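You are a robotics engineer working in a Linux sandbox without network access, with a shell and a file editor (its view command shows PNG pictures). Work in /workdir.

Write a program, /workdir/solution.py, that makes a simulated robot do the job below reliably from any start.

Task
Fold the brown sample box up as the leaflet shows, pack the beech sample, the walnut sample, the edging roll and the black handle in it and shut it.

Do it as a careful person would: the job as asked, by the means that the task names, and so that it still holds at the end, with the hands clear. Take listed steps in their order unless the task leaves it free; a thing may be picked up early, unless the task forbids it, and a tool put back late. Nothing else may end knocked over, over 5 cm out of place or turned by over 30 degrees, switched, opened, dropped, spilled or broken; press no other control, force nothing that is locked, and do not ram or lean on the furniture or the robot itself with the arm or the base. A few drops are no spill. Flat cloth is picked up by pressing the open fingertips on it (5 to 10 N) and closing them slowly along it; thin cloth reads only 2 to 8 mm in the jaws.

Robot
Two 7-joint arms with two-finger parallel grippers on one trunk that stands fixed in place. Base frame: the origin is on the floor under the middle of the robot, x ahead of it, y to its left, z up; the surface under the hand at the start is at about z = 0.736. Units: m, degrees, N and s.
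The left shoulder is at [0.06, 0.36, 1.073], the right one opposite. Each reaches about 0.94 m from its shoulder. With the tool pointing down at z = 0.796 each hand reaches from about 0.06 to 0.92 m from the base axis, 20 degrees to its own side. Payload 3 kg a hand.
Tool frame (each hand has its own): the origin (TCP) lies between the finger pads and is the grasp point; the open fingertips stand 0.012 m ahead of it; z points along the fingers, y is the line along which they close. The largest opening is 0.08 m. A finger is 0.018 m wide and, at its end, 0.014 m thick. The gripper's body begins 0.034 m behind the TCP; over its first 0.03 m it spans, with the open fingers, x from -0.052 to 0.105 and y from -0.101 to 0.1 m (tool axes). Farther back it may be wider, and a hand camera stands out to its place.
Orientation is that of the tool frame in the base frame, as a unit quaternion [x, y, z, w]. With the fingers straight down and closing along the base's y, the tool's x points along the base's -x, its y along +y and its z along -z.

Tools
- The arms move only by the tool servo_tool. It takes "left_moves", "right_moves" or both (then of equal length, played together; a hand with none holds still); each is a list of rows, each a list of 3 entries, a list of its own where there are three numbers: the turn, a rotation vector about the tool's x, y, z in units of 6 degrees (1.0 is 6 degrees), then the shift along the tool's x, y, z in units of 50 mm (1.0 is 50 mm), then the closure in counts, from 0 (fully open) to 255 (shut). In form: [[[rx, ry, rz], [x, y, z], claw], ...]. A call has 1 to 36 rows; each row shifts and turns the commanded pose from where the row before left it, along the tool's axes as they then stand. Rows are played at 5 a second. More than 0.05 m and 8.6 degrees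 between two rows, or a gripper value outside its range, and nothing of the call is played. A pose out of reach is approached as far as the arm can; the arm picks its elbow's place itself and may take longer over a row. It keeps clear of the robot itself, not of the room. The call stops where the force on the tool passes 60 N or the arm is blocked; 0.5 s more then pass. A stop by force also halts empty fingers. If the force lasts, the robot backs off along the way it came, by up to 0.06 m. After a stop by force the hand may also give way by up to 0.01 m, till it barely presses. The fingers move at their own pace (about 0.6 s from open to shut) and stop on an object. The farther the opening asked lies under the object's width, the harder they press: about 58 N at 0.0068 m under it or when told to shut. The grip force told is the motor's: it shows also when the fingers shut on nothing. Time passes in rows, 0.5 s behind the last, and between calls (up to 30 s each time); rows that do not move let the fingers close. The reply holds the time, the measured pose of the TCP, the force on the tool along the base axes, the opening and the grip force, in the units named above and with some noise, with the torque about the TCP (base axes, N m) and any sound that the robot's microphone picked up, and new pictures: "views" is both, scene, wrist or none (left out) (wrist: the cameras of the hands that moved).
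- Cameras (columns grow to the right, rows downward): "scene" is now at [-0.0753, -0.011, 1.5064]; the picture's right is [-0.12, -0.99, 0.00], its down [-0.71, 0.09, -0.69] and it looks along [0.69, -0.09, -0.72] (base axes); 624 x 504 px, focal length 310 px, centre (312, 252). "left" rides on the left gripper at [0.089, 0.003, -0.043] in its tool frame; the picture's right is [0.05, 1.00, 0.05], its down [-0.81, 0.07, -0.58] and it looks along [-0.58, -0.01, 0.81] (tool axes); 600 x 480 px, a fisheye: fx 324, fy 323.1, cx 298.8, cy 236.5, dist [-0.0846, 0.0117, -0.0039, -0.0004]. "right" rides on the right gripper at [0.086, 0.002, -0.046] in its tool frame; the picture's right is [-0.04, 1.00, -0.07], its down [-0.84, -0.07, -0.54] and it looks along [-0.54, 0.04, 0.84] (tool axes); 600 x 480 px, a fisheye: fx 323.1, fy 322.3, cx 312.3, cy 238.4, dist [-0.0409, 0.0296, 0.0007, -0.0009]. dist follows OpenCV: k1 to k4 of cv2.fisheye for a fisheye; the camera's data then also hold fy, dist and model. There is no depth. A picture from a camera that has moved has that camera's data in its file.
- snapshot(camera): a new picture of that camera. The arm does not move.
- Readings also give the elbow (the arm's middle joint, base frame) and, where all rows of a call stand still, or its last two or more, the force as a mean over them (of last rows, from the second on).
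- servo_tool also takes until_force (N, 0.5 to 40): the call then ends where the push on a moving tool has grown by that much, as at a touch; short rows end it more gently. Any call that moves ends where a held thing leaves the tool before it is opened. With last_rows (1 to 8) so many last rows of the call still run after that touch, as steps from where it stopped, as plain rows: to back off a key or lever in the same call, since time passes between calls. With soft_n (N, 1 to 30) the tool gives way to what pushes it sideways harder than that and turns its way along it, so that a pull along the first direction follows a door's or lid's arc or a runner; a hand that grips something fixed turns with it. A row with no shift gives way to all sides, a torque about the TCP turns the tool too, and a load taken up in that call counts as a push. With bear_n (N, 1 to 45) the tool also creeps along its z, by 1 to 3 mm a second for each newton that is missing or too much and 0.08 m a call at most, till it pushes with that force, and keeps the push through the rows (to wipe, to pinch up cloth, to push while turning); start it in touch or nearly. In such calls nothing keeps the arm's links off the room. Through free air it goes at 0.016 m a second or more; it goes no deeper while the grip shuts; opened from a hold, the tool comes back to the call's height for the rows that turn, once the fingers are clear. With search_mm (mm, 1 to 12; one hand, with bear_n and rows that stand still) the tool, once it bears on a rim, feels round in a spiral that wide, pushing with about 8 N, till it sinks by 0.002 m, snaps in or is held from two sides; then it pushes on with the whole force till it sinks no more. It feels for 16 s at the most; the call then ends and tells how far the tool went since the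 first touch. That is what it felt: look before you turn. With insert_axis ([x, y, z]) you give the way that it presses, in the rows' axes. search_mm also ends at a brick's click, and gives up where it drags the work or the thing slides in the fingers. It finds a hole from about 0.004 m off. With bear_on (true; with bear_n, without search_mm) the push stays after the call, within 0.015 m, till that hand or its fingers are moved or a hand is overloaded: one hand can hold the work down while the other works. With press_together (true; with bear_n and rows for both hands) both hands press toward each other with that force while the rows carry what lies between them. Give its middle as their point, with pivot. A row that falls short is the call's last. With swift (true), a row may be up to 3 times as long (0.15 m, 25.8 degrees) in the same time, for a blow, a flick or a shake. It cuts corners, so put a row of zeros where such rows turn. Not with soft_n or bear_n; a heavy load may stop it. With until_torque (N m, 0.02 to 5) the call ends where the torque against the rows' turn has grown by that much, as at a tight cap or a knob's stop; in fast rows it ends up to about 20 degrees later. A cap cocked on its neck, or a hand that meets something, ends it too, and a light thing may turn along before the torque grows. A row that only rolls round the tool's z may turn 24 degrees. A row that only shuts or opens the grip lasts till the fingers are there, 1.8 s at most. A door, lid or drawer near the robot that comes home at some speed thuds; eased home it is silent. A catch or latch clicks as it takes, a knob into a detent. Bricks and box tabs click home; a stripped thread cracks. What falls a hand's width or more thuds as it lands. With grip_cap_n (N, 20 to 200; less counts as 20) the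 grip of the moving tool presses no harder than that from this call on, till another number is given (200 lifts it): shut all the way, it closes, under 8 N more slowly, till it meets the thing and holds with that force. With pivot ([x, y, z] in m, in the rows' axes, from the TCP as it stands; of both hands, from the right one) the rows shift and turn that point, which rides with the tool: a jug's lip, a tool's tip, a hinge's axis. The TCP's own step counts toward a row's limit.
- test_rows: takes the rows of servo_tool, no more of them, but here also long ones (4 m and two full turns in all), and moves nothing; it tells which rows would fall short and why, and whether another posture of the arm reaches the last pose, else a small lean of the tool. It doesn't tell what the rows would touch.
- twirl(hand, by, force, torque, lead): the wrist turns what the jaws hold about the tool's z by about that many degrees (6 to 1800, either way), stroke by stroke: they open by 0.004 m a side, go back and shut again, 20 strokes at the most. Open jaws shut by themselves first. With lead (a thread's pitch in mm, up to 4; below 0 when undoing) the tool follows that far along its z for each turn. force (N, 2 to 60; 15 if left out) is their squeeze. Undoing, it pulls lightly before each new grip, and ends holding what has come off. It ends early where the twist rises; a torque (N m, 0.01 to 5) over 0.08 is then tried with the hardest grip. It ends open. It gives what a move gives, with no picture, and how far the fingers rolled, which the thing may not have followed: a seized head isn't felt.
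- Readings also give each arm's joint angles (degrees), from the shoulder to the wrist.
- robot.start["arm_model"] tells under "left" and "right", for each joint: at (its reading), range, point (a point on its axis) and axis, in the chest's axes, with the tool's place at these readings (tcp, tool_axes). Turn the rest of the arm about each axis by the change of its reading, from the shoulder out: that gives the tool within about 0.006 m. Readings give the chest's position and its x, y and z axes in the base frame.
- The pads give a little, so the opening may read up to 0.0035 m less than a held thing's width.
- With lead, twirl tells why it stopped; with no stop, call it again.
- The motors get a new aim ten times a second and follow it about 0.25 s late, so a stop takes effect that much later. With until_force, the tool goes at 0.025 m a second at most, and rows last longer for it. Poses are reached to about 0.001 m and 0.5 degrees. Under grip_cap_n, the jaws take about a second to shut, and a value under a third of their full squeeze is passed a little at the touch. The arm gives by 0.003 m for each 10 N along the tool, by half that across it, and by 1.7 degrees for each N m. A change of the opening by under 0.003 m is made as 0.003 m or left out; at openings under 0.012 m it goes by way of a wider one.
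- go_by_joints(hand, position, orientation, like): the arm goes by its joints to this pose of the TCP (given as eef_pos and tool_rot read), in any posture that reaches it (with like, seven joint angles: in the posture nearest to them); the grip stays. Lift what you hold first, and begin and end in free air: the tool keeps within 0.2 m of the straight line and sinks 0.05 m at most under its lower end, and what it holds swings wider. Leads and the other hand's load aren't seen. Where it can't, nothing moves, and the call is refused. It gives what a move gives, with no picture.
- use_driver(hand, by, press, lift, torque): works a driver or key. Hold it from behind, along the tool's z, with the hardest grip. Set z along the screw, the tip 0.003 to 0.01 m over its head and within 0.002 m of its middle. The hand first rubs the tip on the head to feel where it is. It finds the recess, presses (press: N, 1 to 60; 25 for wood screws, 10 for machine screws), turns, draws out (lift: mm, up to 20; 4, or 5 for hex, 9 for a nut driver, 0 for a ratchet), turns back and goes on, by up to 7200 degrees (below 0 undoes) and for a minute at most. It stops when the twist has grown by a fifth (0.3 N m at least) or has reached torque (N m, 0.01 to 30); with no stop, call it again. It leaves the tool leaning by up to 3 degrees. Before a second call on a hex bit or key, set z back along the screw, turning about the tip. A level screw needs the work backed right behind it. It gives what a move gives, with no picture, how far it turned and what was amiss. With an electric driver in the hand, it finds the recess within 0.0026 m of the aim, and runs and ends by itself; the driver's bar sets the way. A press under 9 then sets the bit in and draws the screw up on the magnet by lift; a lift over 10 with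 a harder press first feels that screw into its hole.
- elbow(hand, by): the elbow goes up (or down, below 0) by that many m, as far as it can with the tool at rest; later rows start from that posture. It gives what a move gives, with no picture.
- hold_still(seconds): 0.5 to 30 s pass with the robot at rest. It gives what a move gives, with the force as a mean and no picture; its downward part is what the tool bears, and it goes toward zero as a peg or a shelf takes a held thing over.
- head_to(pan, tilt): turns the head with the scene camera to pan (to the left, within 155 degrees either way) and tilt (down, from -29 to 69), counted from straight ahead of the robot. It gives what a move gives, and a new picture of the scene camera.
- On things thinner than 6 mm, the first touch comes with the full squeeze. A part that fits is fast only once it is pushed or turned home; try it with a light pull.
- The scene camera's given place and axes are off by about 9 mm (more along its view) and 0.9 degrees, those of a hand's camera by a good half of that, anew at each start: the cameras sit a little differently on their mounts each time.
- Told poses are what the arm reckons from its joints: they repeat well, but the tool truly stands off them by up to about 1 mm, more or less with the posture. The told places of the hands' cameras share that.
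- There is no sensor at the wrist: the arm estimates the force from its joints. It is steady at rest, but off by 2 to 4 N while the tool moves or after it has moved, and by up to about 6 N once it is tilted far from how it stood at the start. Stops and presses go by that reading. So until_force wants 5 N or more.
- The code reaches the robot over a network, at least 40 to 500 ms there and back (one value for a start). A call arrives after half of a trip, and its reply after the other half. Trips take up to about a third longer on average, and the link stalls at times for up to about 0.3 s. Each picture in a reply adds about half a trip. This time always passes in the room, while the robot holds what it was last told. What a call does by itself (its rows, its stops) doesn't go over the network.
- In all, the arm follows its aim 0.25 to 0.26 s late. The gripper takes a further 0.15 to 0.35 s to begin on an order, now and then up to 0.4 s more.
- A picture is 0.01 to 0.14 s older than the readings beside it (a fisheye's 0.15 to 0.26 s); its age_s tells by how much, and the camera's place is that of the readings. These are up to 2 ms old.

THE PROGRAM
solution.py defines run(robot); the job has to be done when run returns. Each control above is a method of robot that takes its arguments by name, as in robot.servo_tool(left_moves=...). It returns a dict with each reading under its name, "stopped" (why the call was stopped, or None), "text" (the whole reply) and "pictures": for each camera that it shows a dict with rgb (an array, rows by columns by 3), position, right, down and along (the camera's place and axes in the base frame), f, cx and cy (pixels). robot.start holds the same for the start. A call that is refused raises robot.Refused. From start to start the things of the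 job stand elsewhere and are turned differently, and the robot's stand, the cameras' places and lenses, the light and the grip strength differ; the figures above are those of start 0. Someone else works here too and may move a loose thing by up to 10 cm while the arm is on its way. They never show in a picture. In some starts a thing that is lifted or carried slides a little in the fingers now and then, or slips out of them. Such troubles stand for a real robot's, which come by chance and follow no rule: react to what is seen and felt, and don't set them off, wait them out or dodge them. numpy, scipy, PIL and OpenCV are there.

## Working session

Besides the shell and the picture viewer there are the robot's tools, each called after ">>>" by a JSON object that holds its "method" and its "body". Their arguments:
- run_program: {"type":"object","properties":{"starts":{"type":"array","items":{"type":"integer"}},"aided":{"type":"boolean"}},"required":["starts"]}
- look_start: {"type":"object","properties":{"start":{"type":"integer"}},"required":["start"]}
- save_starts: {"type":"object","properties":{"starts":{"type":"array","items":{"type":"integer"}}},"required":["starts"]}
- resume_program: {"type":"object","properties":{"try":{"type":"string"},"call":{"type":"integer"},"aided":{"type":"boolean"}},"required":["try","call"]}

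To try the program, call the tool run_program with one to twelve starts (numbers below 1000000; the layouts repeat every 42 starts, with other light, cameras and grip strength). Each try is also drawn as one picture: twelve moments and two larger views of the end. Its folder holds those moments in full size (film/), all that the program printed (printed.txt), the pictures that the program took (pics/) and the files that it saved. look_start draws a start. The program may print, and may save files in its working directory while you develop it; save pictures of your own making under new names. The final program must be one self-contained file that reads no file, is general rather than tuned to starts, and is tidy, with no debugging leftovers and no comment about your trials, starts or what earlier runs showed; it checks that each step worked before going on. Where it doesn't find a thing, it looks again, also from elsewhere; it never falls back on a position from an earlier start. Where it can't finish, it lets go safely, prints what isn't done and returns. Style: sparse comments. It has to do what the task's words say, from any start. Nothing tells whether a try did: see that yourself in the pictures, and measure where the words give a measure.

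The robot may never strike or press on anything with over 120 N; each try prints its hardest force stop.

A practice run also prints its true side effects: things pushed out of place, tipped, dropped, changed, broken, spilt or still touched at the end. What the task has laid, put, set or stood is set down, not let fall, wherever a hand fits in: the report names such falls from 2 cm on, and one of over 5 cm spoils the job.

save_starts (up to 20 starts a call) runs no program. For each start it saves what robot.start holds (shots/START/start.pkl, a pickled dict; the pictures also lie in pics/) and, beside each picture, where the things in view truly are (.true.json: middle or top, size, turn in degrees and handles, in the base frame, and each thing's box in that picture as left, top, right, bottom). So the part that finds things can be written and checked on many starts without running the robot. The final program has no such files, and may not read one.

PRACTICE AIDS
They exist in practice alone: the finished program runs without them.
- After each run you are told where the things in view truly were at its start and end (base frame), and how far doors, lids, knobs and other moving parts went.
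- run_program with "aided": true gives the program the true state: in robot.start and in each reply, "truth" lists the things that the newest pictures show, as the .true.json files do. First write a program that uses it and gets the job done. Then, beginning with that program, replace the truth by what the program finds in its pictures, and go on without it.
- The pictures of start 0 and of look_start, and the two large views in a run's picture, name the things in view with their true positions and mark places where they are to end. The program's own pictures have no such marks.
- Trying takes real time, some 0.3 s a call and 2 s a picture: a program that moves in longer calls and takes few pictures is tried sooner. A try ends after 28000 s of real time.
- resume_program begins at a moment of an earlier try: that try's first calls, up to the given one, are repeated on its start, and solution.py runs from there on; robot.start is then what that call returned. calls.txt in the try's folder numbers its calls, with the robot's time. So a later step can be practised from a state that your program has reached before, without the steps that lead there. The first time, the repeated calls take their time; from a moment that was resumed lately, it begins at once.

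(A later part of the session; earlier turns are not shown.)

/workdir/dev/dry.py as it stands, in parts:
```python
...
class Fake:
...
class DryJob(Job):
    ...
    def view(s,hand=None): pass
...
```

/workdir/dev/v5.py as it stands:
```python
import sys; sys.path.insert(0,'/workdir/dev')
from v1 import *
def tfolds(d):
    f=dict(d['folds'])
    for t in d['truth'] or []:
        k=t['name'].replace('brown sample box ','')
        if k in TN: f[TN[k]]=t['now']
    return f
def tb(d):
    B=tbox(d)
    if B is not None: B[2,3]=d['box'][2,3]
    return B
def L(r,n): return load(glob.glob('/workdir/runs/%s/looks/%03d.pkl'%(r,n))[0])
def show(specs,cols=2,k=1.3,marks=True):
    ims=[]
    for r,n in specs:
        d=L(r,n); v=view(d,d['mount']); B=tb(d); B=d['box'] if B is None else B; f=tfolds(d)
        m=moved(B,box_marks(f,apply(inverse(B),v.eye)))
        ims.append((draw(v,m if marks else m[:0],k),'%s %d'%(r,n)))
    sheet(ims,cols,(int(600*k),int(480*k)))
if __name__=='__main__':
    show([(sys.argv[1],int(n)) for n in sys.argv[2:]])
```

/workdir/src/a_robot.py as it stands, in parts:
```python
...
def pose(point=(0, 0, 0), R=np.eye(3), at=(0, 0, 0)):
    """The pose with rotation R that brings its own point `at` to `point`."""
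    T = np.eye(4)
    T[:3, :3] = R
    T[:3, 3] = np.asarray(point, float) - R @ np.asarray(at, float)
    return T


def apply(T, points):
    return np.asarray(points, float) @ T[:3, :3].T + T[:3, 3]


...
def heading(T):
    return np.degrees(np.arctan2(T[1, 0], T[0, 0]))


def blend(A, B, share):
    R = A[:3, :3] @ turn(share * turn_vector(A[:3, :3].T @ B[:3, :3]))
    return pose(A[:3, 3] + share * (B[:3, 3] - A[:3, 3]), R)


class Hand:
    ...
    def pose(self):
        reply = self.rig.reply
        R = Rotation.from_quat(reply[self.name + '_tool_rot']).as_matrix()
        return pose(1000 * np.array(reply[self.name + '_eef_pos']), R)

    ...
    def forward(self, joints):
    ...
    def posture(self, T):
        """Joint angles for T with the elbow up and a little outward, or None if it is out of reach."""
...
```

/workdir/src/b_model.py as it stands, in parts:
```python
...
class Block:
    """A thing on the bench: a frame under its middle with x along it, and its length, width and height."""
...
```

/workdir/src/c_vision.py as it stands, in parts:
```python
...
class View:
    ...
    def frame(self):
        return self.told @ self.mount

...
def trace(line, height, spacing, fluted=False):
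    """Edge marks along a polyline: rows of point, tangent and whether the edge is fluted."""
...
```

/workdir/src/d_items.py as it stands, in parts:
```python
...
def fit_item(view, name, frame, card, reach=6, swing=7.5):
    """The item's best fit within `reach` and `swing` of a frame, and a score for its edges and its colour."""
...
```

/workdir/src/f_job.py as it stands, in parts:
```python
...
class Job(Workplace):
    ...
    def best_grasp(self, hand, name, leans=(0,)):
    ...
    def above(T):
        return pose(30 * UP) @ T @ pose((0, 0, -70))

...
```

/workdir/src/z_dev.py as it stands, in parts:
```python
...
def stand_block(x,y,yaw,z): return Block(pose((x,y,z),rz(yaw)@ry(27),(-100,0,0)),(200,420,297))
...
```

>>> {"method": "run_program", "body": {"starts": [3,18,10,26,33,40], "aided": true}}

```text
start 3: the program ran to its end; ended at 1151 s after 671 calls; force stops 0; side effects: none; picture: runs/056_start3/film.png
truly, at the start (base frame, m): brown sample box middle [0.546, 0.1, 0.745], turned -14.0 degrees; beech sample middle [0.645, -0.274, 0.754], turned 6.0 degrees; brown sample box inside top [0.546, 0.102, 0.747], turned -14.0 degrees; walnut sample middle [0.691, -0.333, 0.754], turned -50.0 degrees; edging roll middle [0.67, -0.15, 0.753], turned -92.0 degrees; black handle middle [0.822, -0.26, 0.75], turned -165.0 degrees; brown sample box back wall middle [0.571, 0.203, 0.745], turned to -0.0 degrees (shut 90.0, open 0.0); brown sample box right back ear middle [0.679, 0.176, 0.745], turned to 0.0 degrees (shut 90.0, open 0.0); brown sample box right side middle [0.654, 0.074, 0.745], turned to 0.0 degrees (shut 90.0, open 0.0); brown sample box lid middle [0.595, 0.301, 0.745], turned to 0.0 degrees (shut 90.0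, open 0.0); brown sample box left back ear middle [0.463, 0.229, 0.745], turned to 0.0 degrees (shut 90.0, open 0.0); brown sample box right lid wing middle [0.694, 0.28, 0.745], turned to 0.0 degrees (shut 90.0, open 0.0); brown sample box left side middle [0.438, 0.127, 0.745], turned to 0.0 degrees (shut 90.0, open 0.0); brown sample box left lid wing middle [0.498, 0.329, 0.745], turned to 0.0 degrees (shut 90.0, open 0.0); brown sample box front wall middle [0.521, -0.003, 0.745], turned to -0.0 degrees (shut 90.0, open 0.0); brown sample box right front ear middle [0.628, -0.031, 0.745], turned to -0.0 degrees (shut 90.0, open 0.0)
truly, at the end (base frame, m): brown sample box middle [0.544, 0.063, 0.745], turned 11.0 degrees; brown sample box inside top [0.544, 0.065, 0.747], turned 11.0 degrees; aerial coupler middle [0.546, -0.586, 0.763], turned -87.0 degrees; large grommet cover middle [0.617, -0.595, 0.762], turned -87.0 degrees; large grommet middle [0.701, -0.59, 0.759], turned -87.0 degrees
truly, parts that move: brown sample box back wall turns from 90 (shut) to 0 (open) degrees: -0 at the start, -2 to 90.6 on the way, 87.3 at the end; brown sample box right back ear turns from 90 (shut) to 0 (open) degrees: 0 at the start, -46.3 to 154.9 on the way, 89.4 at the end; brown sample box right side turns from 90 (shut) to 0 (open) degrees: 0 at the start, 0 to 151.2 on the way, 90.1 at the end; brown sample box lid turns from 90 (shut) to 0 (open) degrees: 0 at the start, -0.8 to 91.7 on the way, 91.7 at the end; brown sample box left back ear turns from 90 (shut) to 0 (open) degrees: 0 at the start, -58.6 to 153.8 on the way, 89.4 at the end; brown sample box right lid wing turns from 90 (shut) to 0 (open) degrees: 0 at the start, 0 to 155 on the way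, 91.6 at the end; brown sample box left side turns from 90 (shut) to 0 (open) degrees: 0 at the start, 0 to 154.7 on the way, 90.1 at the end; brown sample box left lid wing turns from 90 (shut) to 0 (open) degrees: 0 at the start, 0 to 158.7 on the way, 93.7 at the end

start 18: the program ran to its end; ended at 892 s after 546 calls; force stops 1, the hardest at 61 N; side effects: none; picture: runs/056_start18/film.png
truly, at the start (base frame, m): brown sample box middle [0.539, 0.189, 0.748], turned 13.0 degrees; beech sample middle [0.819, -0.05, 0.755], turned 68.0 degrees; brown sample box inside top [0.538, 0.191, 0.749], turned 13.0 degrees; walnut sample middle [0.728, 0.04, 0.755], turned -133.0 degrees; edging roll middle [0.538, -0.088, 0.757], turned -100.0 degrees; black handle middle [0.679, -0.188, 0.752], turned -79.0 degrees; brown sample box left side middle [0.43, 0.164, 0.748], turned to 0.0 degrees (shut 90.0, open 0.0); brown sample box back wall middle [0.515, 0.293, 0.748], turned to -0.0 degrees (shut 90.0, open 0.0); brown sample box front wall middle [0.563, 0.085, 0.748], turned to -0.0 degrees (shut 90.0, open 0.0); brown sample box left back ear middle [0.407, 0.267, 0.748], turned to 0.0 degrees (shut 90.0, open 0.0); brown sample box left front ear middle [0.455, 0.059, 0.748], turned to -0.0 degrees (shut 90.0, open 0.0); brown sample box wall top middle [0.569, 0.058, 0.748], turned to -0.0 degrees (shut 90.0, open 0.0); brown sample box right side middle [0.647, 0.214, 0.748], turned to 0.0 degrees (shut 90.0, open 0.0); brown sample box inner wall middle [0.575, 0.032, 0.748], turned to 0.0 degrees (shut 90.0, open 0.0); brown sample box right back ear middle [0.623, 0.317, 0.748], turned to 0.0 degrees (shut 90.0, open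 0.0); brown sample box right front ear middle [0.671, 0.109, 0.748], turned to -0.0 degrees (shut 90.0, open 0.0)
truly, at the end (base frame, m): brown sample box middle [0.558, 0.051, 0.748], turned 10.0 degrees; beech sample middle [0.78, -0.094, 0.755], turned 90.0 degrees; brown sample box inside top [0.557, 0.052, 0.75], turned 10.0 degrees; walnut sample middle [0.681, -0.109, 0.755], turned -90.0 degrees; edging roll middle [0.54, -0.125, 0.757], turned -120.0 degrees; black handle middle [0.679, -0.188, 0.752], turned -79.0 degrees; aerial coupler middle [0.566, -0.481, 0.765], turned -84.0 degrees; large grommet cover middle [0.637, -0.486, 0.764], turned -84.0 degrees; brown sample box lid flap middle [0.505, 0.339, 0.766], turned to 61.7 degrees (shut 90.0, open 0.0); large grommet middle [0.722, -0.476, 0.761], turned -84.0 degrees; brown sample box left lid wing middle [0.44, 0.243, 0.767], turned to 92.1 degrees (shut 90.0, open 0.0); brown sample box right lid wing middle [0.598, 0.272, 0.767], turned to 96.0 degrees (shut 90.0, open 0.0); brown sample box lid middle [0.52, 0.255, 0.748], turned to 0.0 degrees (shut 90.0, open 0.0)
truly, parts that move: brown sample box left side turns from 90 (shut) to 0 (open) degrees: 0 at the start, 0 to 152.8 on the way, 90.7 at the end; brown sample box back wall turns from 90 (shut) to 0 (open) degrees: -0 at the start, -0.5 to 0.2 on the way, -0 at the end; brown sample box front wall turns from 90 (shut) to 0 (open) degrees: -0 at the start, -1.4 to 90.9 on the way, 89.4 at the end; brown sample box left back ear turns from 90 (shut) to 0 (open) degrees: 0 at the start, -52.1 to 151.3 on the way, 88.9 at the end; brown sample box left front ear turns from 90 (shut) to 0 (open) degrees: -0 at the start, -52.1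 to 147.3 on the way, 89.6 at the end; brown sample box wall top turns from 90 (shut) to 0 (open) degrees: -0 at the start, -1.2 to 98.1 on the way, 89.9 at the end; brown sample box right side turns from 90 (shut) to 0 (open) degrees: 0 at the start, 0 to 153.2 on the way, 90.8 at the end; brown sample box inner wall turns from 90 (shut) to 0 (open) degrees: 0 at the start, -0.8 to 110.2 on the way, 89.3 at the end

start 10: the program ran to its end; ended at 186 s after 113 calls; force stops 0; side effects: none; picture: runs/056_start10/film.png
truly, at the start (base frame, m): brown sample box middle [0.609, 0.009, 0.744], turned -3.0 degrees; beech sample middle [0.834, -0.131, 0.751], turned 177.0 degrees; brown sample box inside top [0.609, 0.011, 0.746], turned -3.0 degrees; walnut sample middle [0.712, -0.248, 0.751], turned 11.0 degrees; edging roll middle [0.826, -0.275, 0.752], turned -170.0 degrees; black handle middle [0.582, -0.337, 0.749], turned 31.0 degrees; brown sample box back wall middle [0.615, 0.116, 0.744], turned to -0.0 degrees (shut 90.0, open 0.0); brown sample box left back ear middle [0.504, 0.121, 0.744], turned to 0.0 degrees (shut 90.0, open 0.0); brown sample box lid middle [0.621, 0.216, 0.744], turned to 0.0 degrees (shut 90.0, open 0.0); brown sample box left lid wing middle [0.52, 0.225, 0.744], turned to 0.0 degrees (shut 90.0, open 0.0); brown sample box right back ear middle [0.726, 0.109, 0.744], turned to 0.0 degrees (shut 90.0, open 0.0); brown sample box left side middle [0.498, 0.015, 0.744], turned to 0.0 degrees (shut 90.0, open 0.0); brown sample box right lid wing middle [0.722, 0.214, 0.744], turned to 0.0 degrees (shut 90.0, open 0.0); brown sample box lid flap middle [0.626, 0.313, 0.744], turned to 0.0 degrees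 (shut 90.0, open 0.0); brown sample box right side middle [0.72, 0.003, 0.744], turned to 0.0 degrees (shut 90.0, open 0.0); brown sample box front wall middle [0.604, -0.097, 0.744], turned to -0.0 degrees (shut 90.0, open 0.0)
truly, at the end (base frame, m): brown sample box middle [0.61, 0.009, 0.744], turned -3.0 degrees; beech sample middle [0.834, -0.131, 0.751], turned 177.0 degrees; brown sample box inside top [0.61, 0.01, 0.746], turned -3.0 degrees; walnut sample middle [0.712, -0.248, 0.751], turned 11.0 degrees; edging roll middle [0.826, -0.275, 0.752], turned -170.0 degrees; black handle middle [0.582, -0.337, 0.749], turned 31.0 degrees; aerial coupler middle [0.579, -0.578, 0.761], turned -85.0 degrees; large grommet cover middle [0.649, -0.584, 0.76], turned -85.0 degrees; large grommet middle [0.734, -0.576, 0.757], turned -85.0 degrees; brown sample box lid flap middle [0.627, 0.312, 0.744], turned to 0.0 degrees (shut 90.0, open 0.0); brown sample box left lid wing middle [0.521, 0.224, 0.744], turned to 0.0 degrees (shut 90.0, open 0.0)
truly, parts that move: brown sample box back wall turns from 90 (shut) to 0 (open) degrees: -0 at the start, -0 to -0 on the way, -0 at the end; brown sample box left back ear turns from 90 (shut) to 0 (open) degrees: 0 at the start, 0 to 0 on the way, 0 at the end; brown sample box lid turns from 90 (shut) to 0 (open) degrees: 0 at the start, 0 to 0 on the way, 0 at the end; brown sample box left lid wing turns from 90 (shut) to 0 (open) degrees: 0 at the start, 0 to 0 on the way, 0 at the end; brown sample box right back ear turns from 90 (shut) to 0 (open) degrees: 0 at the start, 0 to 0 on the way, 0 at the end; brown sample box left side turns from 90 (shut) to 0 (open) degrees: 0 at the start, 0 to 0 on the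 way, 0 at the end; brown sample box right lid wing turns from 90 (shut) to 0 (open) degrees: 0 at the start, 0 to 0 on the way, 0 at the end; brown sample box lid flap turns from 90 (shut) to 0 (open) degrees: 0 at the start, 0 to 0 on the way, 0 at the end

start 26: the program ran to its end; ended at 1546 s after 739 calls; force stops 0; side effects: none; picture: runs/056_start26/film.png
truly, at the start (base frame, m): brown sample box middle [0.478, 0.223, 0.746], turned -13.0 degrees; beech sample middle [0.766, -0.003, 0.753], turned 34.0 degrees; brown sample box inside top [0.478, 0.224, 0.748], turned -13.0 degrees; walnut sample middle [0.632, -0.061, 0.753], turned -143.0 degrees; edging roll middle [0.761, -0.104, 0.755], turned -14.0 degrees; black handle middle [0.633, -0.177, 0.751], turned 78.0 degrees; brown sample box back wall middle [0.502, 0.326, 0.746], turned to -0.0 degrees (shut 90.0, open 0.0); brown sample box right side middle [0.586, 0.197, 0.746], turned to 0.0 degrees (shut 90.0, open 0.0); brown sample box right back ear middle [0.61, 0.3, 0.746], turned to 0.0 degrees (shut 90.0, open 0.0); brown sample box left side middle [0.37, 0.248, 0.746], turned to 0.0 degrees (shut 90.0, open 0.0); brown sample box left back ear middle [0.394, 0.351, 0.746], turned to 0.0 degrees (shut 90.0, open 0.0); brown sample box front wall middle [0.453, 0.119, 0.746], turned to -0.0 degrees (shut 90.0, open 0.0); brown sample box lid middle [0.526, 0.424, 0.746], turned to 0.0 degrees (shut 90.0, open 0.0); brown sample box wall top middle [0.447, 0.092, 0.746], turned to -0.0 degrees (shut 90.0, open 0.0); brown sample box right front ear middle [0.561, 0.092, 0.746], turned to -0.0 degrees (shut 90.0, open 0.0); brown sample box left front ear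 middle [0.345, 0.144, 0.746], turned to -0.0 degrees (shut 90.0, open 0.0)
truly, at the end (base frame, m): brown sample box middle [0.546, 0.064, 0.746], turned 9.0 degrees; aerial coupler middle [0.484, -0.431, 0.764], turned -92.0 degrees; large grommet cover middle [0.554, -0.446, 0.763], turned -92.0 degrees; large grommet middle [0.639, -0.449, 0.76], turned -92.0 degrees
truly, parts that move: brown sample box back wall turns from 90 (shut) to 0 (open) degrees: -0 at the start, -2 to 90.6 on the way, 87.4 at the end; brown sample box right side turns from 90 (shut) to 0 (open) degrees: 0 at the start, 0 to 153.4 on the way, 91.4 at the end; brown sample box right back ear turns from 90 (shut) to 0 (open) degrees: 0 at the start, -54.4 to 156.9 on the way, 89.5 at the end; brown sample box left side turns from 90 (shut) to 0 (open) degrees: 0 at the start, 0 to 152.6 on the way, 89.9 at the end; brown sample box left back ear turns from 90 (shut) to 0 (open) degrees: 0 at the start, -51.3 to 155.6 on the way, 89.4 at the end; brown sample box front wall turns from 90 (shut) to 0 (open) degrees: -0 at the start, -0.1 to 90.9 on the way, 89.4 at the end; brown sample box lid turns from 90 (shut) to 0 (open) degrees: 0 at the start, -0.8 to 93 on the way, 92.5 at the end; brown sample box wall top turns from 90 (shut) to 0 (open) degrees: -0 at the start, -0 to 98.1 on the way, 92.6 at the end

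start 33: the program ran to its end; ended at 1238 s after 687 calls; force stops 0; side effects: none; picture: runs/056_start33/film.png
truly, at the start (base frame, m): brown sample box middle [0.596, 0.166, 0.746], turned 61.0 degrees; beech sample middle [0.637, -0.118, 0.754], turned -160.0 degrees; brown sample box inside top [0.594, 0.167, 0.748], turned 61.0 degrees; walnut sample middle [0.684, -0.234, 0.754], turned 179.0 degrees; edging roll middle [0.51, -0.037, 0.754], turned -18.0 degrees; black handle middle [0.813, -0.03, 0.75], turned -13.0 degrees; brown sample box back wall middle [0.503, 0.217, 0.746], turned to -0.0 degrees (shut 90.0, open 0.0); brown sample box right back ear middle [0.557, 0.314, 0.746], turned to 0.0 degrees (shut 90.0, open 0.0); brown sample box left back ear middle [0.45, 0.12, 0.746], turned to 0.0 degrees (shut 90.0, open 0.0); brown sample box right side middle [0.65, 0.263, 0.746], turned to 0.0 degrees (shut 90.0, open 0.0); brown sample box left side middle [0.542, 0.068, 0.746], turned to 0.0 degrees (shut 90.0, open 0.0); brown sample box lid middle [0.414, 0.266, 0.746], turned to 0.0 degrees (shut 90.0, open 0.0); brown sample box right lid wing middle [0.46, 0.356, 0.746], turned to 0.0 degrees (shut 90.0, open 0.0); brown sample box left lid wing middle [0.363, 0.179, 0.746], turned to 0.0 degrees (shut 90.0, open 0.0); brown sample box front wall middle [0.689, 0.115, 0.746], turned to -0.0 degrees (shut 90.0, open 0.0); brown sample box wall top middle [0.713, 0.101, 0.746], turned to -0.0 degrees (shut 90.0, open 0.0)
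truly, at the end (base frame, m): brown sample box middle [0.548, 0.053, 0.746], turned 10.0 degrees; aerial coupler middle [0.487, -0.45, 0.763], turned -94.0 degrees; large grommet cover middle [0.556, -0.467, 0.762], turned -94.0 degrees; large grommet middle [0.641, -0.474, 0.759], turned -94.0 degrees
truly, parts that move: brown sample box back wall turns from 90 (shut) to 0 (open) degrees: -0 at the start, -2 to 90.5 on the way, 87.4 at the end; brown sample box right back ear turns from 90 (shut) to 0 (open) degrees: 0 at the start, -47.9 to 154.4 on the way, 89.6 at the end; brown sample box left back ear turns from 90 (shut) to 0 (open) degrees: 0 at the start, -56 to 154.7 on the way, 89.5 at the end; brown sample box right side turns from 90 (shut) to 0 (open) degrees: 0 at the start, 0 to 151.6 on the way, 90.2 at the end; brown sample box left side turns from 90 (shut) to 0 (open) degrees: 0 at the start, 0 to 153.9 on the way, 90.4 at the end; brown sample box lid turns from 90 (shut) to 0 (open) degrees: 0 at the start, -0.8 to 92.1 on the way, 92 at the end; brown sample box right lid wing turns from 90 (shut) to 0 (open) degrees: 0 at the start, 0 to 155.1 on the way, 91.9 at the end; brown sample box left lid wing turns from 90 (shut) to 0 (open) degrees: 0 at the start, 0 to 157.3 on the way, 93 at the end

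start 40: the program ran to its end; ended at 1309 s after 660 calls; force stops 0; side effects: none; picture: runs/056_start40/film.png
truly, at the start (base frame, m): brown sample box middle [0.54, -0.037, 0.733], turned 81.0 degrees; beech sample middle [0.827, -0.225, 0.74], turned 172.0 degrees; brown sample box inside top [0.538, -0.037, 0.735], turned 81.0 degrees; walnut sample middle [0.571, -0.335, 0.74], turned -32.0 degrees; edging roll middle [0.662, -0.399, 0.741], turned -72.0 degrees; black handle middle [0.83, -0.351, 0.738], turned -22.0 degrees; brown sample box right front ear middle [0.663, 0.057, 0.733], turned to -0.0 degrees (shut 90.0, open 0.0); brown sample box front wall middle [0.645, -0.053, 0.733], turned to -0.0 degrees (shut 90.0, open 0.0); brown sample box wall top middle [0.673, -0.057, 0.733], turned to -0.0 degrees (shut 90.0, open 0.0); brown sample box inner wall middle [0.7, -0.061, 0.733], turned to -0.0 degrees (shut 90.0, open 0.0); brown sample box right side middle [0.556, 0.073, 0.733], turned to 0.0 degrees (shut 90.0, open 0.0); brown sample box left front ear middle [0.63, -0.163, 0.733], turned to -0.0 degrees (shut 90.0, open 0.0); brown sample box left side middle [0.523, -0.147, 0.733], turned to 0.0 degrees (shut 90.0, open 0.0); aerial coupler middle [0.507, -0.64, 0.751], turned -94.0 degrees; brown sample box right back ear middle [0.452, 0.088, 0.733], turned to 0.0 degrees (shut 90.0, open 0.0); leaflet middle [0.969, 0.043, 0.865], turned -93.0 degrees
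truly, at the end (base frame, m): brown sample box middle [0.546, 0.054, 0.733], turned 10.0 degrees; aerial coupler middle [0.507, -0.64, 0.751], turned -94.0 degrees; large grommet cover middle [0.576, -0.657, 0.75], turned -94.0 degrees; large grommet middle [0.661, -0.663, 0.747], turned -94.0 degrees
truly, parts that move: brown sample box right front ear turns from 90 (shut) to 0 (open) degrees: -0 at the start, -54.9 to 149.9 on the way, 89.6 at the end; brown sample box front wall turns from 90 (shut) to 0 (open) degrees: -0 at the start, -1.2 to 90.9 on the way, 89.5 at the end; brown sample box wall top turns from 90 (shut) to 0 (open) degrees: -0 at the start, -1.5 to 98 on the way, 82 at the end; brown sample box inner wall turns from 90 (shut) to 0 (open) degrees: -0 at the start, -1.5 to 111.3 on the way, 97.1 at the end; brown sample box right side turns from 90 (shut) to 0 (open) degrees: 0 at the start, 0 to 153.5 on the way, 90.2 at the end; brown sample box left front ear turns from 90 (shut) to 0 (open) degrees: -0 at the start, -64.2 to 150.2 on the way, 89.6 at the end; brown sample box left side turns from 90 (shut) to 0 (open) degrees: 0 at the start, 0 to 156.4 on the way, 90.2 at the end; brown sample box right back ear turns from 90 (shut) to 0 (open) degrees: 0 at the start, -54.8 to 155.5 on the way, 89.5 at the end
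```

```bash
cd /workdir; dev/p 6
```

```text
== 056_start3: [0 c41 0.90 z 0.2 [-1.1  0.5  0.1]] 
  ! 55 STOP stopped in row 6 (right hand): the force on the tool changed by as muc [1 c63] [2 c96] [3 c138] [4 c162] [5 c184] [6 c207] [7 c229] 
  ! 267 heard: click, click [8 c278] [9 c322 body(9, 299)] [10 c350] [11 c392] [12 c413] [13 c436] [14 c458] [15 c480] [16 c502] 
   clutter 0.058 
  FAILED 532 the lid does not stay shut 
   clutter 0.058 
  FAILED 575 the lid does not stay shut 
   clutter 0.057 
  FAILED 618 the lid does not stay shut 
   clutter 0.057 
  FAILED 661 the lid does not stay shut [17 c669 lid=92/91 lid=92/91 lid=92/91 lid=92/92] 
FAILED the lid does not stay shut 
real 1190 
== 056_start10: [0 c43 0.90 z 0.2 [-0.3  0.4 -0. ]] 
  ! 48 right hand  row 6 (row 6: the arm is stretched; short by 0.002 m and 8.0 degrees) 
  FAILED 48 a hand fell short of its aim 
  ! 54 right hand  row 4 (row 4: the arm is stretched; short by 0.013 m and 0.0 degrees) 
  ! 66 right hand  row 17 (row 17: the arm is stretched; short by 0.002 m and 4.0 degrees) 
  FAILED 66 a hand fell short of its aim 
  ! 72 right hand  row 4 (row 4: the arm is stretched; short by 0.013 m and 0.0 degrees) 
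  ! 85 right hand  row 6 (row 6: the arm is stretched; short by 0.002 m and 4.0 degrees) 
  FAILED 85 a hand fell short of its aim 
  ! 91 right hand  row 4 (row 4: the arm is stretched; short by 0.013 m and 0.0 degrees) 
  ! 103 right hand  row 18 (row 18: the arm is stretched; short by 0.002 m and 8.0 degrees) 
  FAILED 103 a hand fell short of its aim 
  ! 109 right hand  row 4 (row 4: the arm is stretched; short by 0.013 m and 0.0 degrees) [1 c111] 
FAILED a hand fell short of its aim 
real 147 
== 056_start18: [0 c41 0.87 z 0.9 [-0.6 -0.2  0.2]] [1 c103] [2 c135] [3 c179] [4 c202] [5 c225] [6 c248] [7 c270] 
  ! 308 heard: click, click [8 c319] [9 c360] 
   403 box moved [11.8 -4.7] 0.3 [10 c406] 
   444 box moved [  5.9 -19.9] -0.1 
  ! 444 look err [  0.3 -23.1  -0.1] 0.72 
  FAILED 444 the panel does not stand up 
   457 box moved [-6.  17.9] 0.5 
  ! 494 STOP stopped in row 3 (right hand): the force on the tool passed its limit 
  FAILED 494 a move was stopped: stopped in row 3 (right hand): the force on the tool passed its limit at 61 N (the readings are from after the stop); the commanded pose is now the measured one 
  FAILED 515 the fingers did not pass the side wall 
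  FAILED 535 the fingers did not pass the side wall [11 c544 flap=22/59 grips(1, 493)] 
FAILED the fingers did not pass the side wall 
real 924 
== 056_start26: [0 c41 0.89 z 0.3 [-0.4 -0.8  0. ]] [1 c83] [2 c114] 
   172 box moved [ 7.8 -6.9] -1.3 [3 c175] [4 c198] [5 c221] [6 c244] [7 c266] 
  ! 304 heard: click, click [8 c315] [9 c356] [10 c383] [11 c425 flap=56/60] 
   445 box moved [2.3 8.2] 0.0 
  FAILED 445 the back wall does not stay up [12 c479] [13 c502] [14 c525] [15 c548] 
  ! 562 STOP stopped in row 6 (right hand): the force on the tool changed by as muc [16 c570] 
   clutter 0.055 
  FAILED 600 the lid does not stay shut 
   clutter 0.054 
  FAILED 643 the lid does not stay shut 
  ! 686 look err [-0.9  0.3 -1.3] 0.72 
   clutter 0.055 
  FAILED 686 the lid does not stay shut 
   clutter 0.055 
  FAILED 729 the lid does not stay shut [17 c737 lid=92/93 lid=92/92 lid=92/92 lid=92/92] 
FAILED the lid does not stay shut 
real 1493 
== 056_start33: [0 c43 0.88 z -0.5 [-0.2 -0.4  0. ]] [1 c85] [2 c117] [3 c158] [4 c182] [5 c204] [6 c227] [7 c249] 
  ! 288 heard: click, click [8 c299] [9 c340] [10 c367] 
  ! 405 look err [0.2 4.2 0. ] 0.74 [11 c408 flap=64/60] [12 c429] [13 c451] [14 c474] [15 c496] [16 c518] 
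   clutter 0.054 
  FAILED 548 the lid does not stay shut 
   clutter 0.054 
  FAILED 591 the lid does not stay shut 
   634 box moved [0.1 8.4] 0.2 
   clutter 0.085 
  FAILED 634 the lid does not stay shut 
   646 box moved [ -0.  -12.6] -0.2 
   clutter 0.055 
  FAILED 677 the lid does not stay shut [17 c685 lid=92/91 lid=92/92 lid=92/92 lid=92/92] 
FAILED the lid does not stay shut 
real 1232 
== 056_start40: [0 c41 0.88 z 0.1 [-0.2 -1.1  0. ]] [1 c43] [2 c75] [3 c132] [4 c154] [5 c178] [6 c201] [7 c223] 
  ! 262 heard: click, click [8 c270] [9 c312] [10 c339] [11 c381] [12 c402] [13 c424] [14 c446] [15 c469] [16 c491] 
   clutter 0.063 
  FAILED 521 the lid does not stay shut 
   clutter 0.061 
  FAILED 564 the lid does not stay shut 
   607 box moved [-0.2  9.9] 0.0 
  ! 607 look err [ 0.4 12.9  0.1] 0.60 
   clutter 0.095 
  FAILED 607 the lid does not stay shut 
   619 box moved [ -0.5 -13.9] 0.0 
   650 box moved [0.1 9.2] 0.1 
  ! 650 look err [ 0.3 12.2  0.1] 0.60 
   clutter 0.093 
  FAILED 650 the lid does not stay shut [17 c658 lid=92/91 lid=92/92 lid=92/92 lid=92/92] 
FAILED the lid does not stay shut 
real 1301 
```

```bash
cd /workdir && python3 - <<'E'
import sys; sys.path.insert(0,'dev')
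from v5 import *
show([('056_start18',444),('056_start26',445),('056_start40',607),('056_start3',532),('056_start18',457),('056_start40',619)],3,0.87)
E
t() { awk -v a=$2 -v b=$3 '$1>=a && $1<=b && $3!="hold_"' runs/$1/trace.txt | cut -c1-${4:-130}; }; t 056_start18 445 496 110; t 056_start10 44 54; cat > dev/t <<'E'
#!/bin/bash
awk -v a=$2 -v b=$3 '$1>=a && $1<=b && !($2=="view" && NF==4)' /workdir/runs/0${1/_/_start}/trace.txt | sed 's/ servo t[0-9]*//' | cut -c1-${4:-130}
E
chmod +x dev/t
```

```text
445 stand_back snaps t742 box -0 23 1 y-0 t0
446 stand_back snaps t742
447 stand_back snaps t742
448 stand_back servo t744
449 rest servo t745
450 stand_back servo t747 box -5 18 1 y-0 t0 r:e -0.1 -1.1 -0.6 r:F 0 0 -2
451 rise servo t749
452 rest servo t753
453 travel servo t757 r:e -0.5 -0.7 0.7
455 view snaps t758
457 view snaps t759
458 rest servo t764 box 1 1 1 y-1 t0
459 travel servo t768 r:e -1.1 0.5 0.2
461 view snaps t769
462 touch servo t770
463 touch servo t772 r:e -0.1 0.6 2.9 r:F 1 1 7
464 hold servo t774 box 3 2 1 y-0 t0 r:e 1.7 2.2 13.6 r:F -2 -1 23
465 hold servo t774 r:e 2.7 2.2 17.3 r:F -3 -4 30
466 travel servo t777 l:g41.8
467 lever servo t779 l:g16.9
468 lever servo t781 l:e -0.0 0.2 2.5 l:F -2 0 6
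469 lever servo t782 l:e 0.2 -0.5 0.7 l:F 1 0 -0
470 lever servo t784
471 lever servo t784
472 lever servo t786 flap=64
473 lever servo t786 flap=70
474 lever servo t787 flap=75
475 lever servo t788 flap=81
476 lever servo t793 flap=85
477 lever servo t794 flap=52 l:e 0.9 2.6 3.5 l:F -0 6 8
478 lever servo t795 flap=46 box 4 27 1 y-0 t0 l:e 1.0 3.8 3.9 l:F -1 10 10 r:e 3.7 1.0 17.3
479 lever servo t798 flap=30 box 5 23 1 y-0 t0 l:e 1.9 7.2 5.2 l:F -0 19 14 r:e 4.7 -2.4 17.1 r:F -1 -11 32
480 lever servo t798 flap=38
481 lever servo t800 flap=44 box 6 20 1 y-0 t0 l:e 2.8 9.8 8.6 l:F -1 28 23 r:e 5.3 -5.5 17.1 r:F -1 -17 32
482 lever servo t804 flap=81 box 6 26 1 y-0 t0 l:e 0.6 0.1 1.2 l:F -0 1 -1 r:e 4.1 0.8 17.2 r:F 1 -4 29
483 lever servo t806 flap=58
484 lever servo t807 box 5 20 1 y-0 t0 r:e 4.2 2.3 17.3
485 lever servo t809 flap=55 l:e 0.3 1.5 3.0 l:F -0 3 5
486 lever servo t810 flap=61
487 lever servo t811 flap=77 l:e -0.0 0.3 1.4 l:F -1 2 -0
488 lever servo t812 flap=85
489 lever servo t813 flap=94
490 lever servo t814 flap=103
491 lever servo t815 flap=109 l:e 0.3 2.1 1.5 l:F -1 8 -1
492 lever servo t816 box 5 18 1 y-0 t0 l:e 0.6 4.6 1.6 l:F -0 13 -1 r:e 3.9 0.6 17.1
493 lever servo t821 lid=10 flap=94 box 7 13 1 y-0 t0 l:e 1.5 9.4 1.0 l:F 4 23 -4 r:e 5.2 -4.7 20.0 r:F -5 -19
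494 lever servo t822 lid=0 flap=64 box 6 0 1 y-0 t0 l:e 0.4 -1.9 4.2 l:F 0 0 -0 r:e 4.6 1.4 17.8 r:F 0 1 2
495 stand_back snaps t822 l:e 0.0 0.0 0.0
496 stand_back snaps t822 box 5 -2 1 y-0 t0
44 rest servo t78
45 travel servo t82
47 view snaps t83
48 pick servo t85 r:e -4.3 -13.3 72.3
49 stand_back snaps t85 r:e 0.0 0.0 0.0
50 stand_back snaps t85
51 stand_back snaps t85
52 stand_back servo t87
53 rest servo t88
54 stand_back servo t90 r:e -2.9 1.0 -12.2
```

View /workdir/dev/a.png

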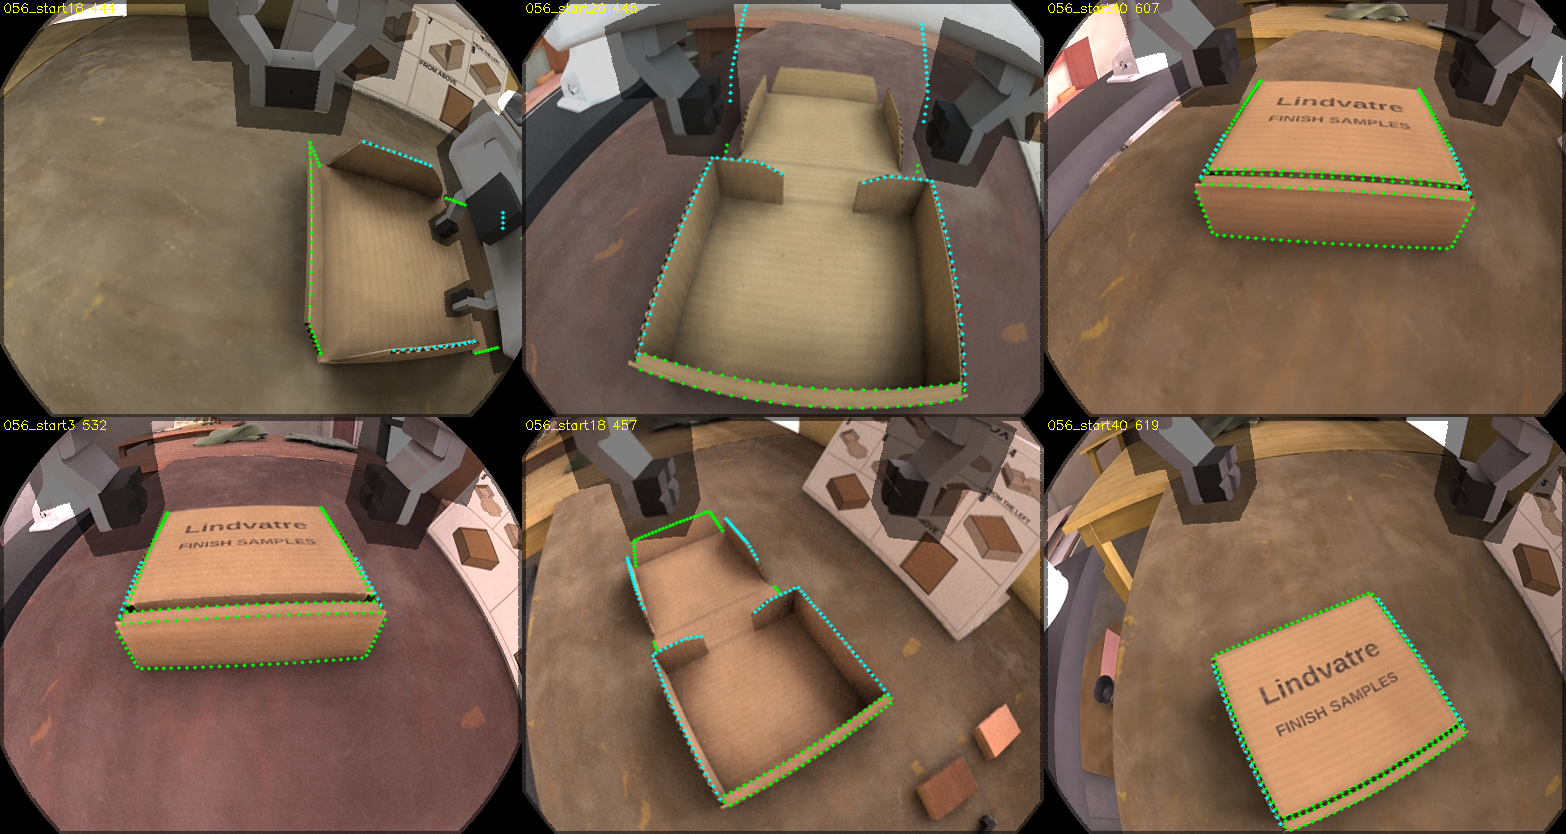

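```bash
cd /workdir && dev/t 56_18 366 403 110; echo; dev/t 56_26 138 166 110; echo; dev/t 56_26 429 445
```

```text
366 touch box 1 -1 1 y0 t0
367 touch r:e -0.0 -0.8 3.1 r:F 0 -1 6
368 hold side-=92 r:e 0.7 -2.5 13.3 r:F -2 2 28
369 hold
370 travel l:g22.3
371 lever box 2 -3 1 y0 t0
372 lever l:e -1.4 -0.2 2.1 l:F 1 2 7
373 lever l:e -0.1 -0.5 0.4
374 lever l:e 1.2 -0.2 1.0 l:F 8 0 4
375 lever l:e 3.2 0.3 1.0 l:F 14 -0 5
376 lever wing+=43 l:e 0.8 0.2 -0.3 l:F 7 1 -0 r:e -1.3 -3.8 14.1
377 lever wing+=21 l:e -1.3 -0.1 -0.2 l:F -0 -0 -0 r:F -3 -2 28
378 lever
379 lever l:e -1.6 -0.5 2.2 l:F 1 -1 6
380 lever l:e -0.6 -0.8 0.2
381 lever l:F 1 -1 -0
382 lever l:e 3.0 -0.3 1.0 l:F 10 1 5
383 lever
384 lever r:F -8 -1 30
385 lever l:e 4.7 0.2 0.8 l:F 14 1 6
386 lever wing+=59 l:e 0.4 -0.5 -0.0 l:F 3 -0 -4
387 lever wing+=30 l:e -1.0 -0.1 0.2 l:F -1 -1 0
388 lever box 9 -4 1 y0 t0 l:e 0.4 -0.5 -0.7 r:F -4 -2 28
389 lever l:e 0.2 -0.6 2.1 l:F 0 -1 6
390 lever l:e 0.2 0.2 0.5
391 lever l:e 3.8 0.2 0.9 l:F 13 4 6 r:e -2.8 -4.7 14.3 r:F -8 -3 28
392 lever box 7 -4 1 y0 t0 r:e -4.1 -4.9 14.3
393 lever l:e 5.1 0.3 2.2
394 lever wing+=32 l:F 18 4 9
395 lever wing+=61 box 9 -4 1 y0 t0 l:e 0.9 -0.4 -0.3 l:F 2 1 -4 r:e -1.2 -4.1 14.2
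396 lever wing+=32 r:F -3 -2 28
397 fold_over wing+=152 box 10 -4 1 y0 t0 l:e 0.5 -0.6 1.2 l:F 3 -1 0
398 fold_over wing+=162
399 fold_over hold_ t667
400 fold_over wing+=97 l:e 0.1 -0.1 -0.5 l:F -2 -1 -1
401 fold_over

138 hold box 3 -3 0 y0 t0 l:F 1 3 0 r:e 2.6 -3.8 14.3 r:F -1 1 28
139 hold r:e 2.5 -4.6 16.4 r:F -1 -0 32
140 travel
141 lever
142 lever
143 lever
144 lever l:e 3.0 -0.4 2.7 l:F 7 1 3
145 lever
146 lever side+=16 l:e -0.5 0.8 2.6 l:F 0 4 -0
147 lever
148 lever
149 lever
150 lever
151 lever l:e 0.8 0.0 2.9 l:F 4 1 3
152 lever l:e 2.7 0.0 3.2 l:F 10 0 3
153 lever box 1 -5 0 y-1 t0 r:F -5 1 33
154 lever l:e 4.0 -0.5 3.0
155 lever side+=55 l:e 0.8 0.9 1.8 l:F 2 0 -3
156 lever side+=28 l:e 0.1 0.8 3.1 l:F -2 1 0
157 lever box 7 -5 0 y-1 t0
158 lever
159 lever
160 lever l:e 3.3 -0.2 3.8 l:F 7 2 4
161 lever side+=30 box 4 -6 0 y-1 t0 l:F 11 1 6 r:e 1.2 -5.5 16.5
162 lever l:e 5.7 -0.9 4.8
163 lever
164 lever side+=58 l:e 0.7 0.9 2.7 l:F 2 2 -4
165 lever side+=31 l:F -2 3 2
166 fold_over side+=142 ear+-=-16 ear++=-16 box 6 -6 0 y-1 t0 l:e 2.0 -0.4 6.7 l:F 5 2 6

429 pinch box 1 1 2 y-0 t0
430 lower
431 pinch r:e -1.0 -0.1 0.1
432 pinch box -1 0 2 y-0 t0 r:g2.5
433 fold_back box -1 -8 12 y-0 t8
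434 fold_back
435 fold_back box 2 9 2 y-0 t0 r:e 3.0 1.4 10.9 r:F -0 -2 24
436 fold_back r:e 3.2 1.5 13.9 r:F -3 -3 30
437 fold_back
438 fold_back hold_ t924
439 fold_back
440 fold_back
441 let_go r:F -1 1 -0
442 rise r:e -0.7 -0.2 0.3
443 fold_back
```

```bash
cd /workdir && python3 - <<'E'
import sys; sys.path.insert(0,'dev')
from v5 import *
from dry import Fake,DryJob
j=DryJob(Fake(10)); d=L('056_start10',47); j.box=d['box']; j.items={k:Block(*v) for k,v in d['items'].items()}; j.stand=stand_block(806,176,7,744)
h=j.right; g,jaw=j.best_grasp(h,'beech sample',(0,12,18,-15,-25,-35,-42)); T=j.items['beech sample'].frame@g
print(h.model['range'].tolist()); P=d['poses']['right'][0]
sh=apply(j.rig.chest,1000*h.model['point'][1])
for X in (P,P@pose((0,0,-37)),P@pose((0,0,-50)),j.above(T),T):
    q=h.posture(X); print(X[:3,3],round(heading(X)),X[:3,2]*10,q,q is not None and np.linalg.norm(h.forward(q)[1][5]-sh))
v=view(d,d['mount']); j.items['beech sample']=fit_item(v,'beech sample',j.items['beech sample'].frame,d['card'],15,30)[0]
g,jaw=j.best_grasp(h,'beech sample',(0,12,18,-15,-25,-35,-42)); T=j.items['beech sample'].frame@g
h.aim=P
for X in [blend(P,j.above(T),u) for u in (.25,.5,.75,1)]+[T]:
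    q=h.posture(X); print(X[:3,3],round(heading(X)),X[:3,2]*10,q,q is not None and np.linalg.norm(h.forward(q)[1][5]-sh))
E
sed -n '48p;16p;18p' runs/056_start10/calls.txt | cut -c1-400; dev/t 56_26 15 24; grep -h "travel.* l:e" runs/056_start26/trace.txt | head -5 | cut -c1-100
```

```text
[[-164.0, 164.0], [-99.0, 99.0], [-164.0, 164.0], [6.0, 174.0], [-164.0, 164.0], [-33.0, 179.0], [-209.0, 119.0]]
[ 832.  -149.6  861.2] 86 [ 0.1  2.5 -9.7] [ -5.8  66.4  35.   54.9 -19.8  61.3 111.8] 698.0424426855159
[ 831.5 -159.   897. ] 86 [ 0.1  2.5 -9.7] [ -7.   62.6  35.   56.4 -18.2  63.5 111.4] 695.7005201017914
[ 831.3 -162.3  909.5] 86 [ 0.1  2.5 -9.7] [ -7.3  61.4  35.   56.6 -17.6  64.4 111.2] 695.3250726320109
[ 831.8 -149.1  861.2] 86 [ 0.2  2.6 -9.7] [ -6.   66.2  35.   55.3 -19.6  60.9 111.6] 697.3959732065308
[ 832.9 -131.1  763.6] 86 [ 0.2  2.6 -9.7] [  9.3  75.3  10.   44.5   5.8  56.6 102. ] 710.8268469810264
[ 832.5 -150.7  861. ] 41 [-0.1  2.6 -9.6] [  -5.4   67.4   35.    52.5  -18.9   63.3 -204.2] 701.4199968067911
[ 833.  -151.8  860.8] -3 [-0.1  2.8 -9.6] [  -5.6   67.8   35.    52.   -17.5   63.5 -160.2] 702.1065859508022
[ 833.5 -152.9  860.6] -47 [-0.   3.  -9.5] [  -6.3   67.2   35.    53.6  -16.5   61.9 -115.9] 699.8742646670087
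[ 834.1 -153.9  860.4] -94 [ 0.2  3.1 -9.5] [ -7.1  66.2  35.   56.1 -16.3  59.4 -70.8] 696.1391090772248
[ 835.4 -132.4  763.9] -94 [ 0.2  3.1 -9.5] [ -2.   80.   35.   44.  -19.9  57.  -71.6] 711.2816379841217
16 28.5 s servo_tool
18 32.7 s servo_tool
48 85.4 s servo_tool
15 settle go_by t31
16 lower l:e 0.8 0.6 47.5
17 touch box 4 -1 1 y1 t0 l:e -0.6 -0.8 -0.0
18 touch l:e -0.1 -0.4 2.8 l:F -2 0 11
19 rise l:e -1.2 -0.6 -0.8 l:F -1 -1 -2
20 rest
21 travel r:e 2.0 0.1 2.0
24 travel
11 travel servo t22 l:e -0.4 0.6 -0.2
```

```bash
cd /workdir && dev/t 56_26 20 215 200 | grep "l:e\|go_by" | sed 's/\(^[0-9]* [a-z_]*\).* l:e \([^ ]* [^ ]* [^ ]*\).*/\1 \2/' | grep -v "lever\|fold_over" | tr '\n' ';'; grep -h "commanded pose now" -r runs/*/log.txt runs/*/printed.txt 2>/dev/null | awk '{print length($0), $0}' | sort -n | tail -1 | cut -c1-400
```

```text
25 settle go_by t55 r:e 0.8 -0.0 0.3;92 touch -1.0 -1.6 0.5;93 touch 0.0 -0.9 2.8;94 hold 2.2 -0.4 13.5;95 hold 4.6 0.0 14.7;113 rise -1.5 -0.4 0.9;126 let_go -0.4 1.1 1.1;129 settle go_by t264;133 settle go_by t272;177 fold_ear 0.2 0.8 2.6;178 settle -0.1 -0.6 0.3;201 settle go_by t421;215 rise -1.3 -0.9 -0.9;166 STOP stopped in row 7 (right hand): the force on the tool changed by as much as was asked; the commanded pose now lies on the row's line, as far along as the tool got
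```

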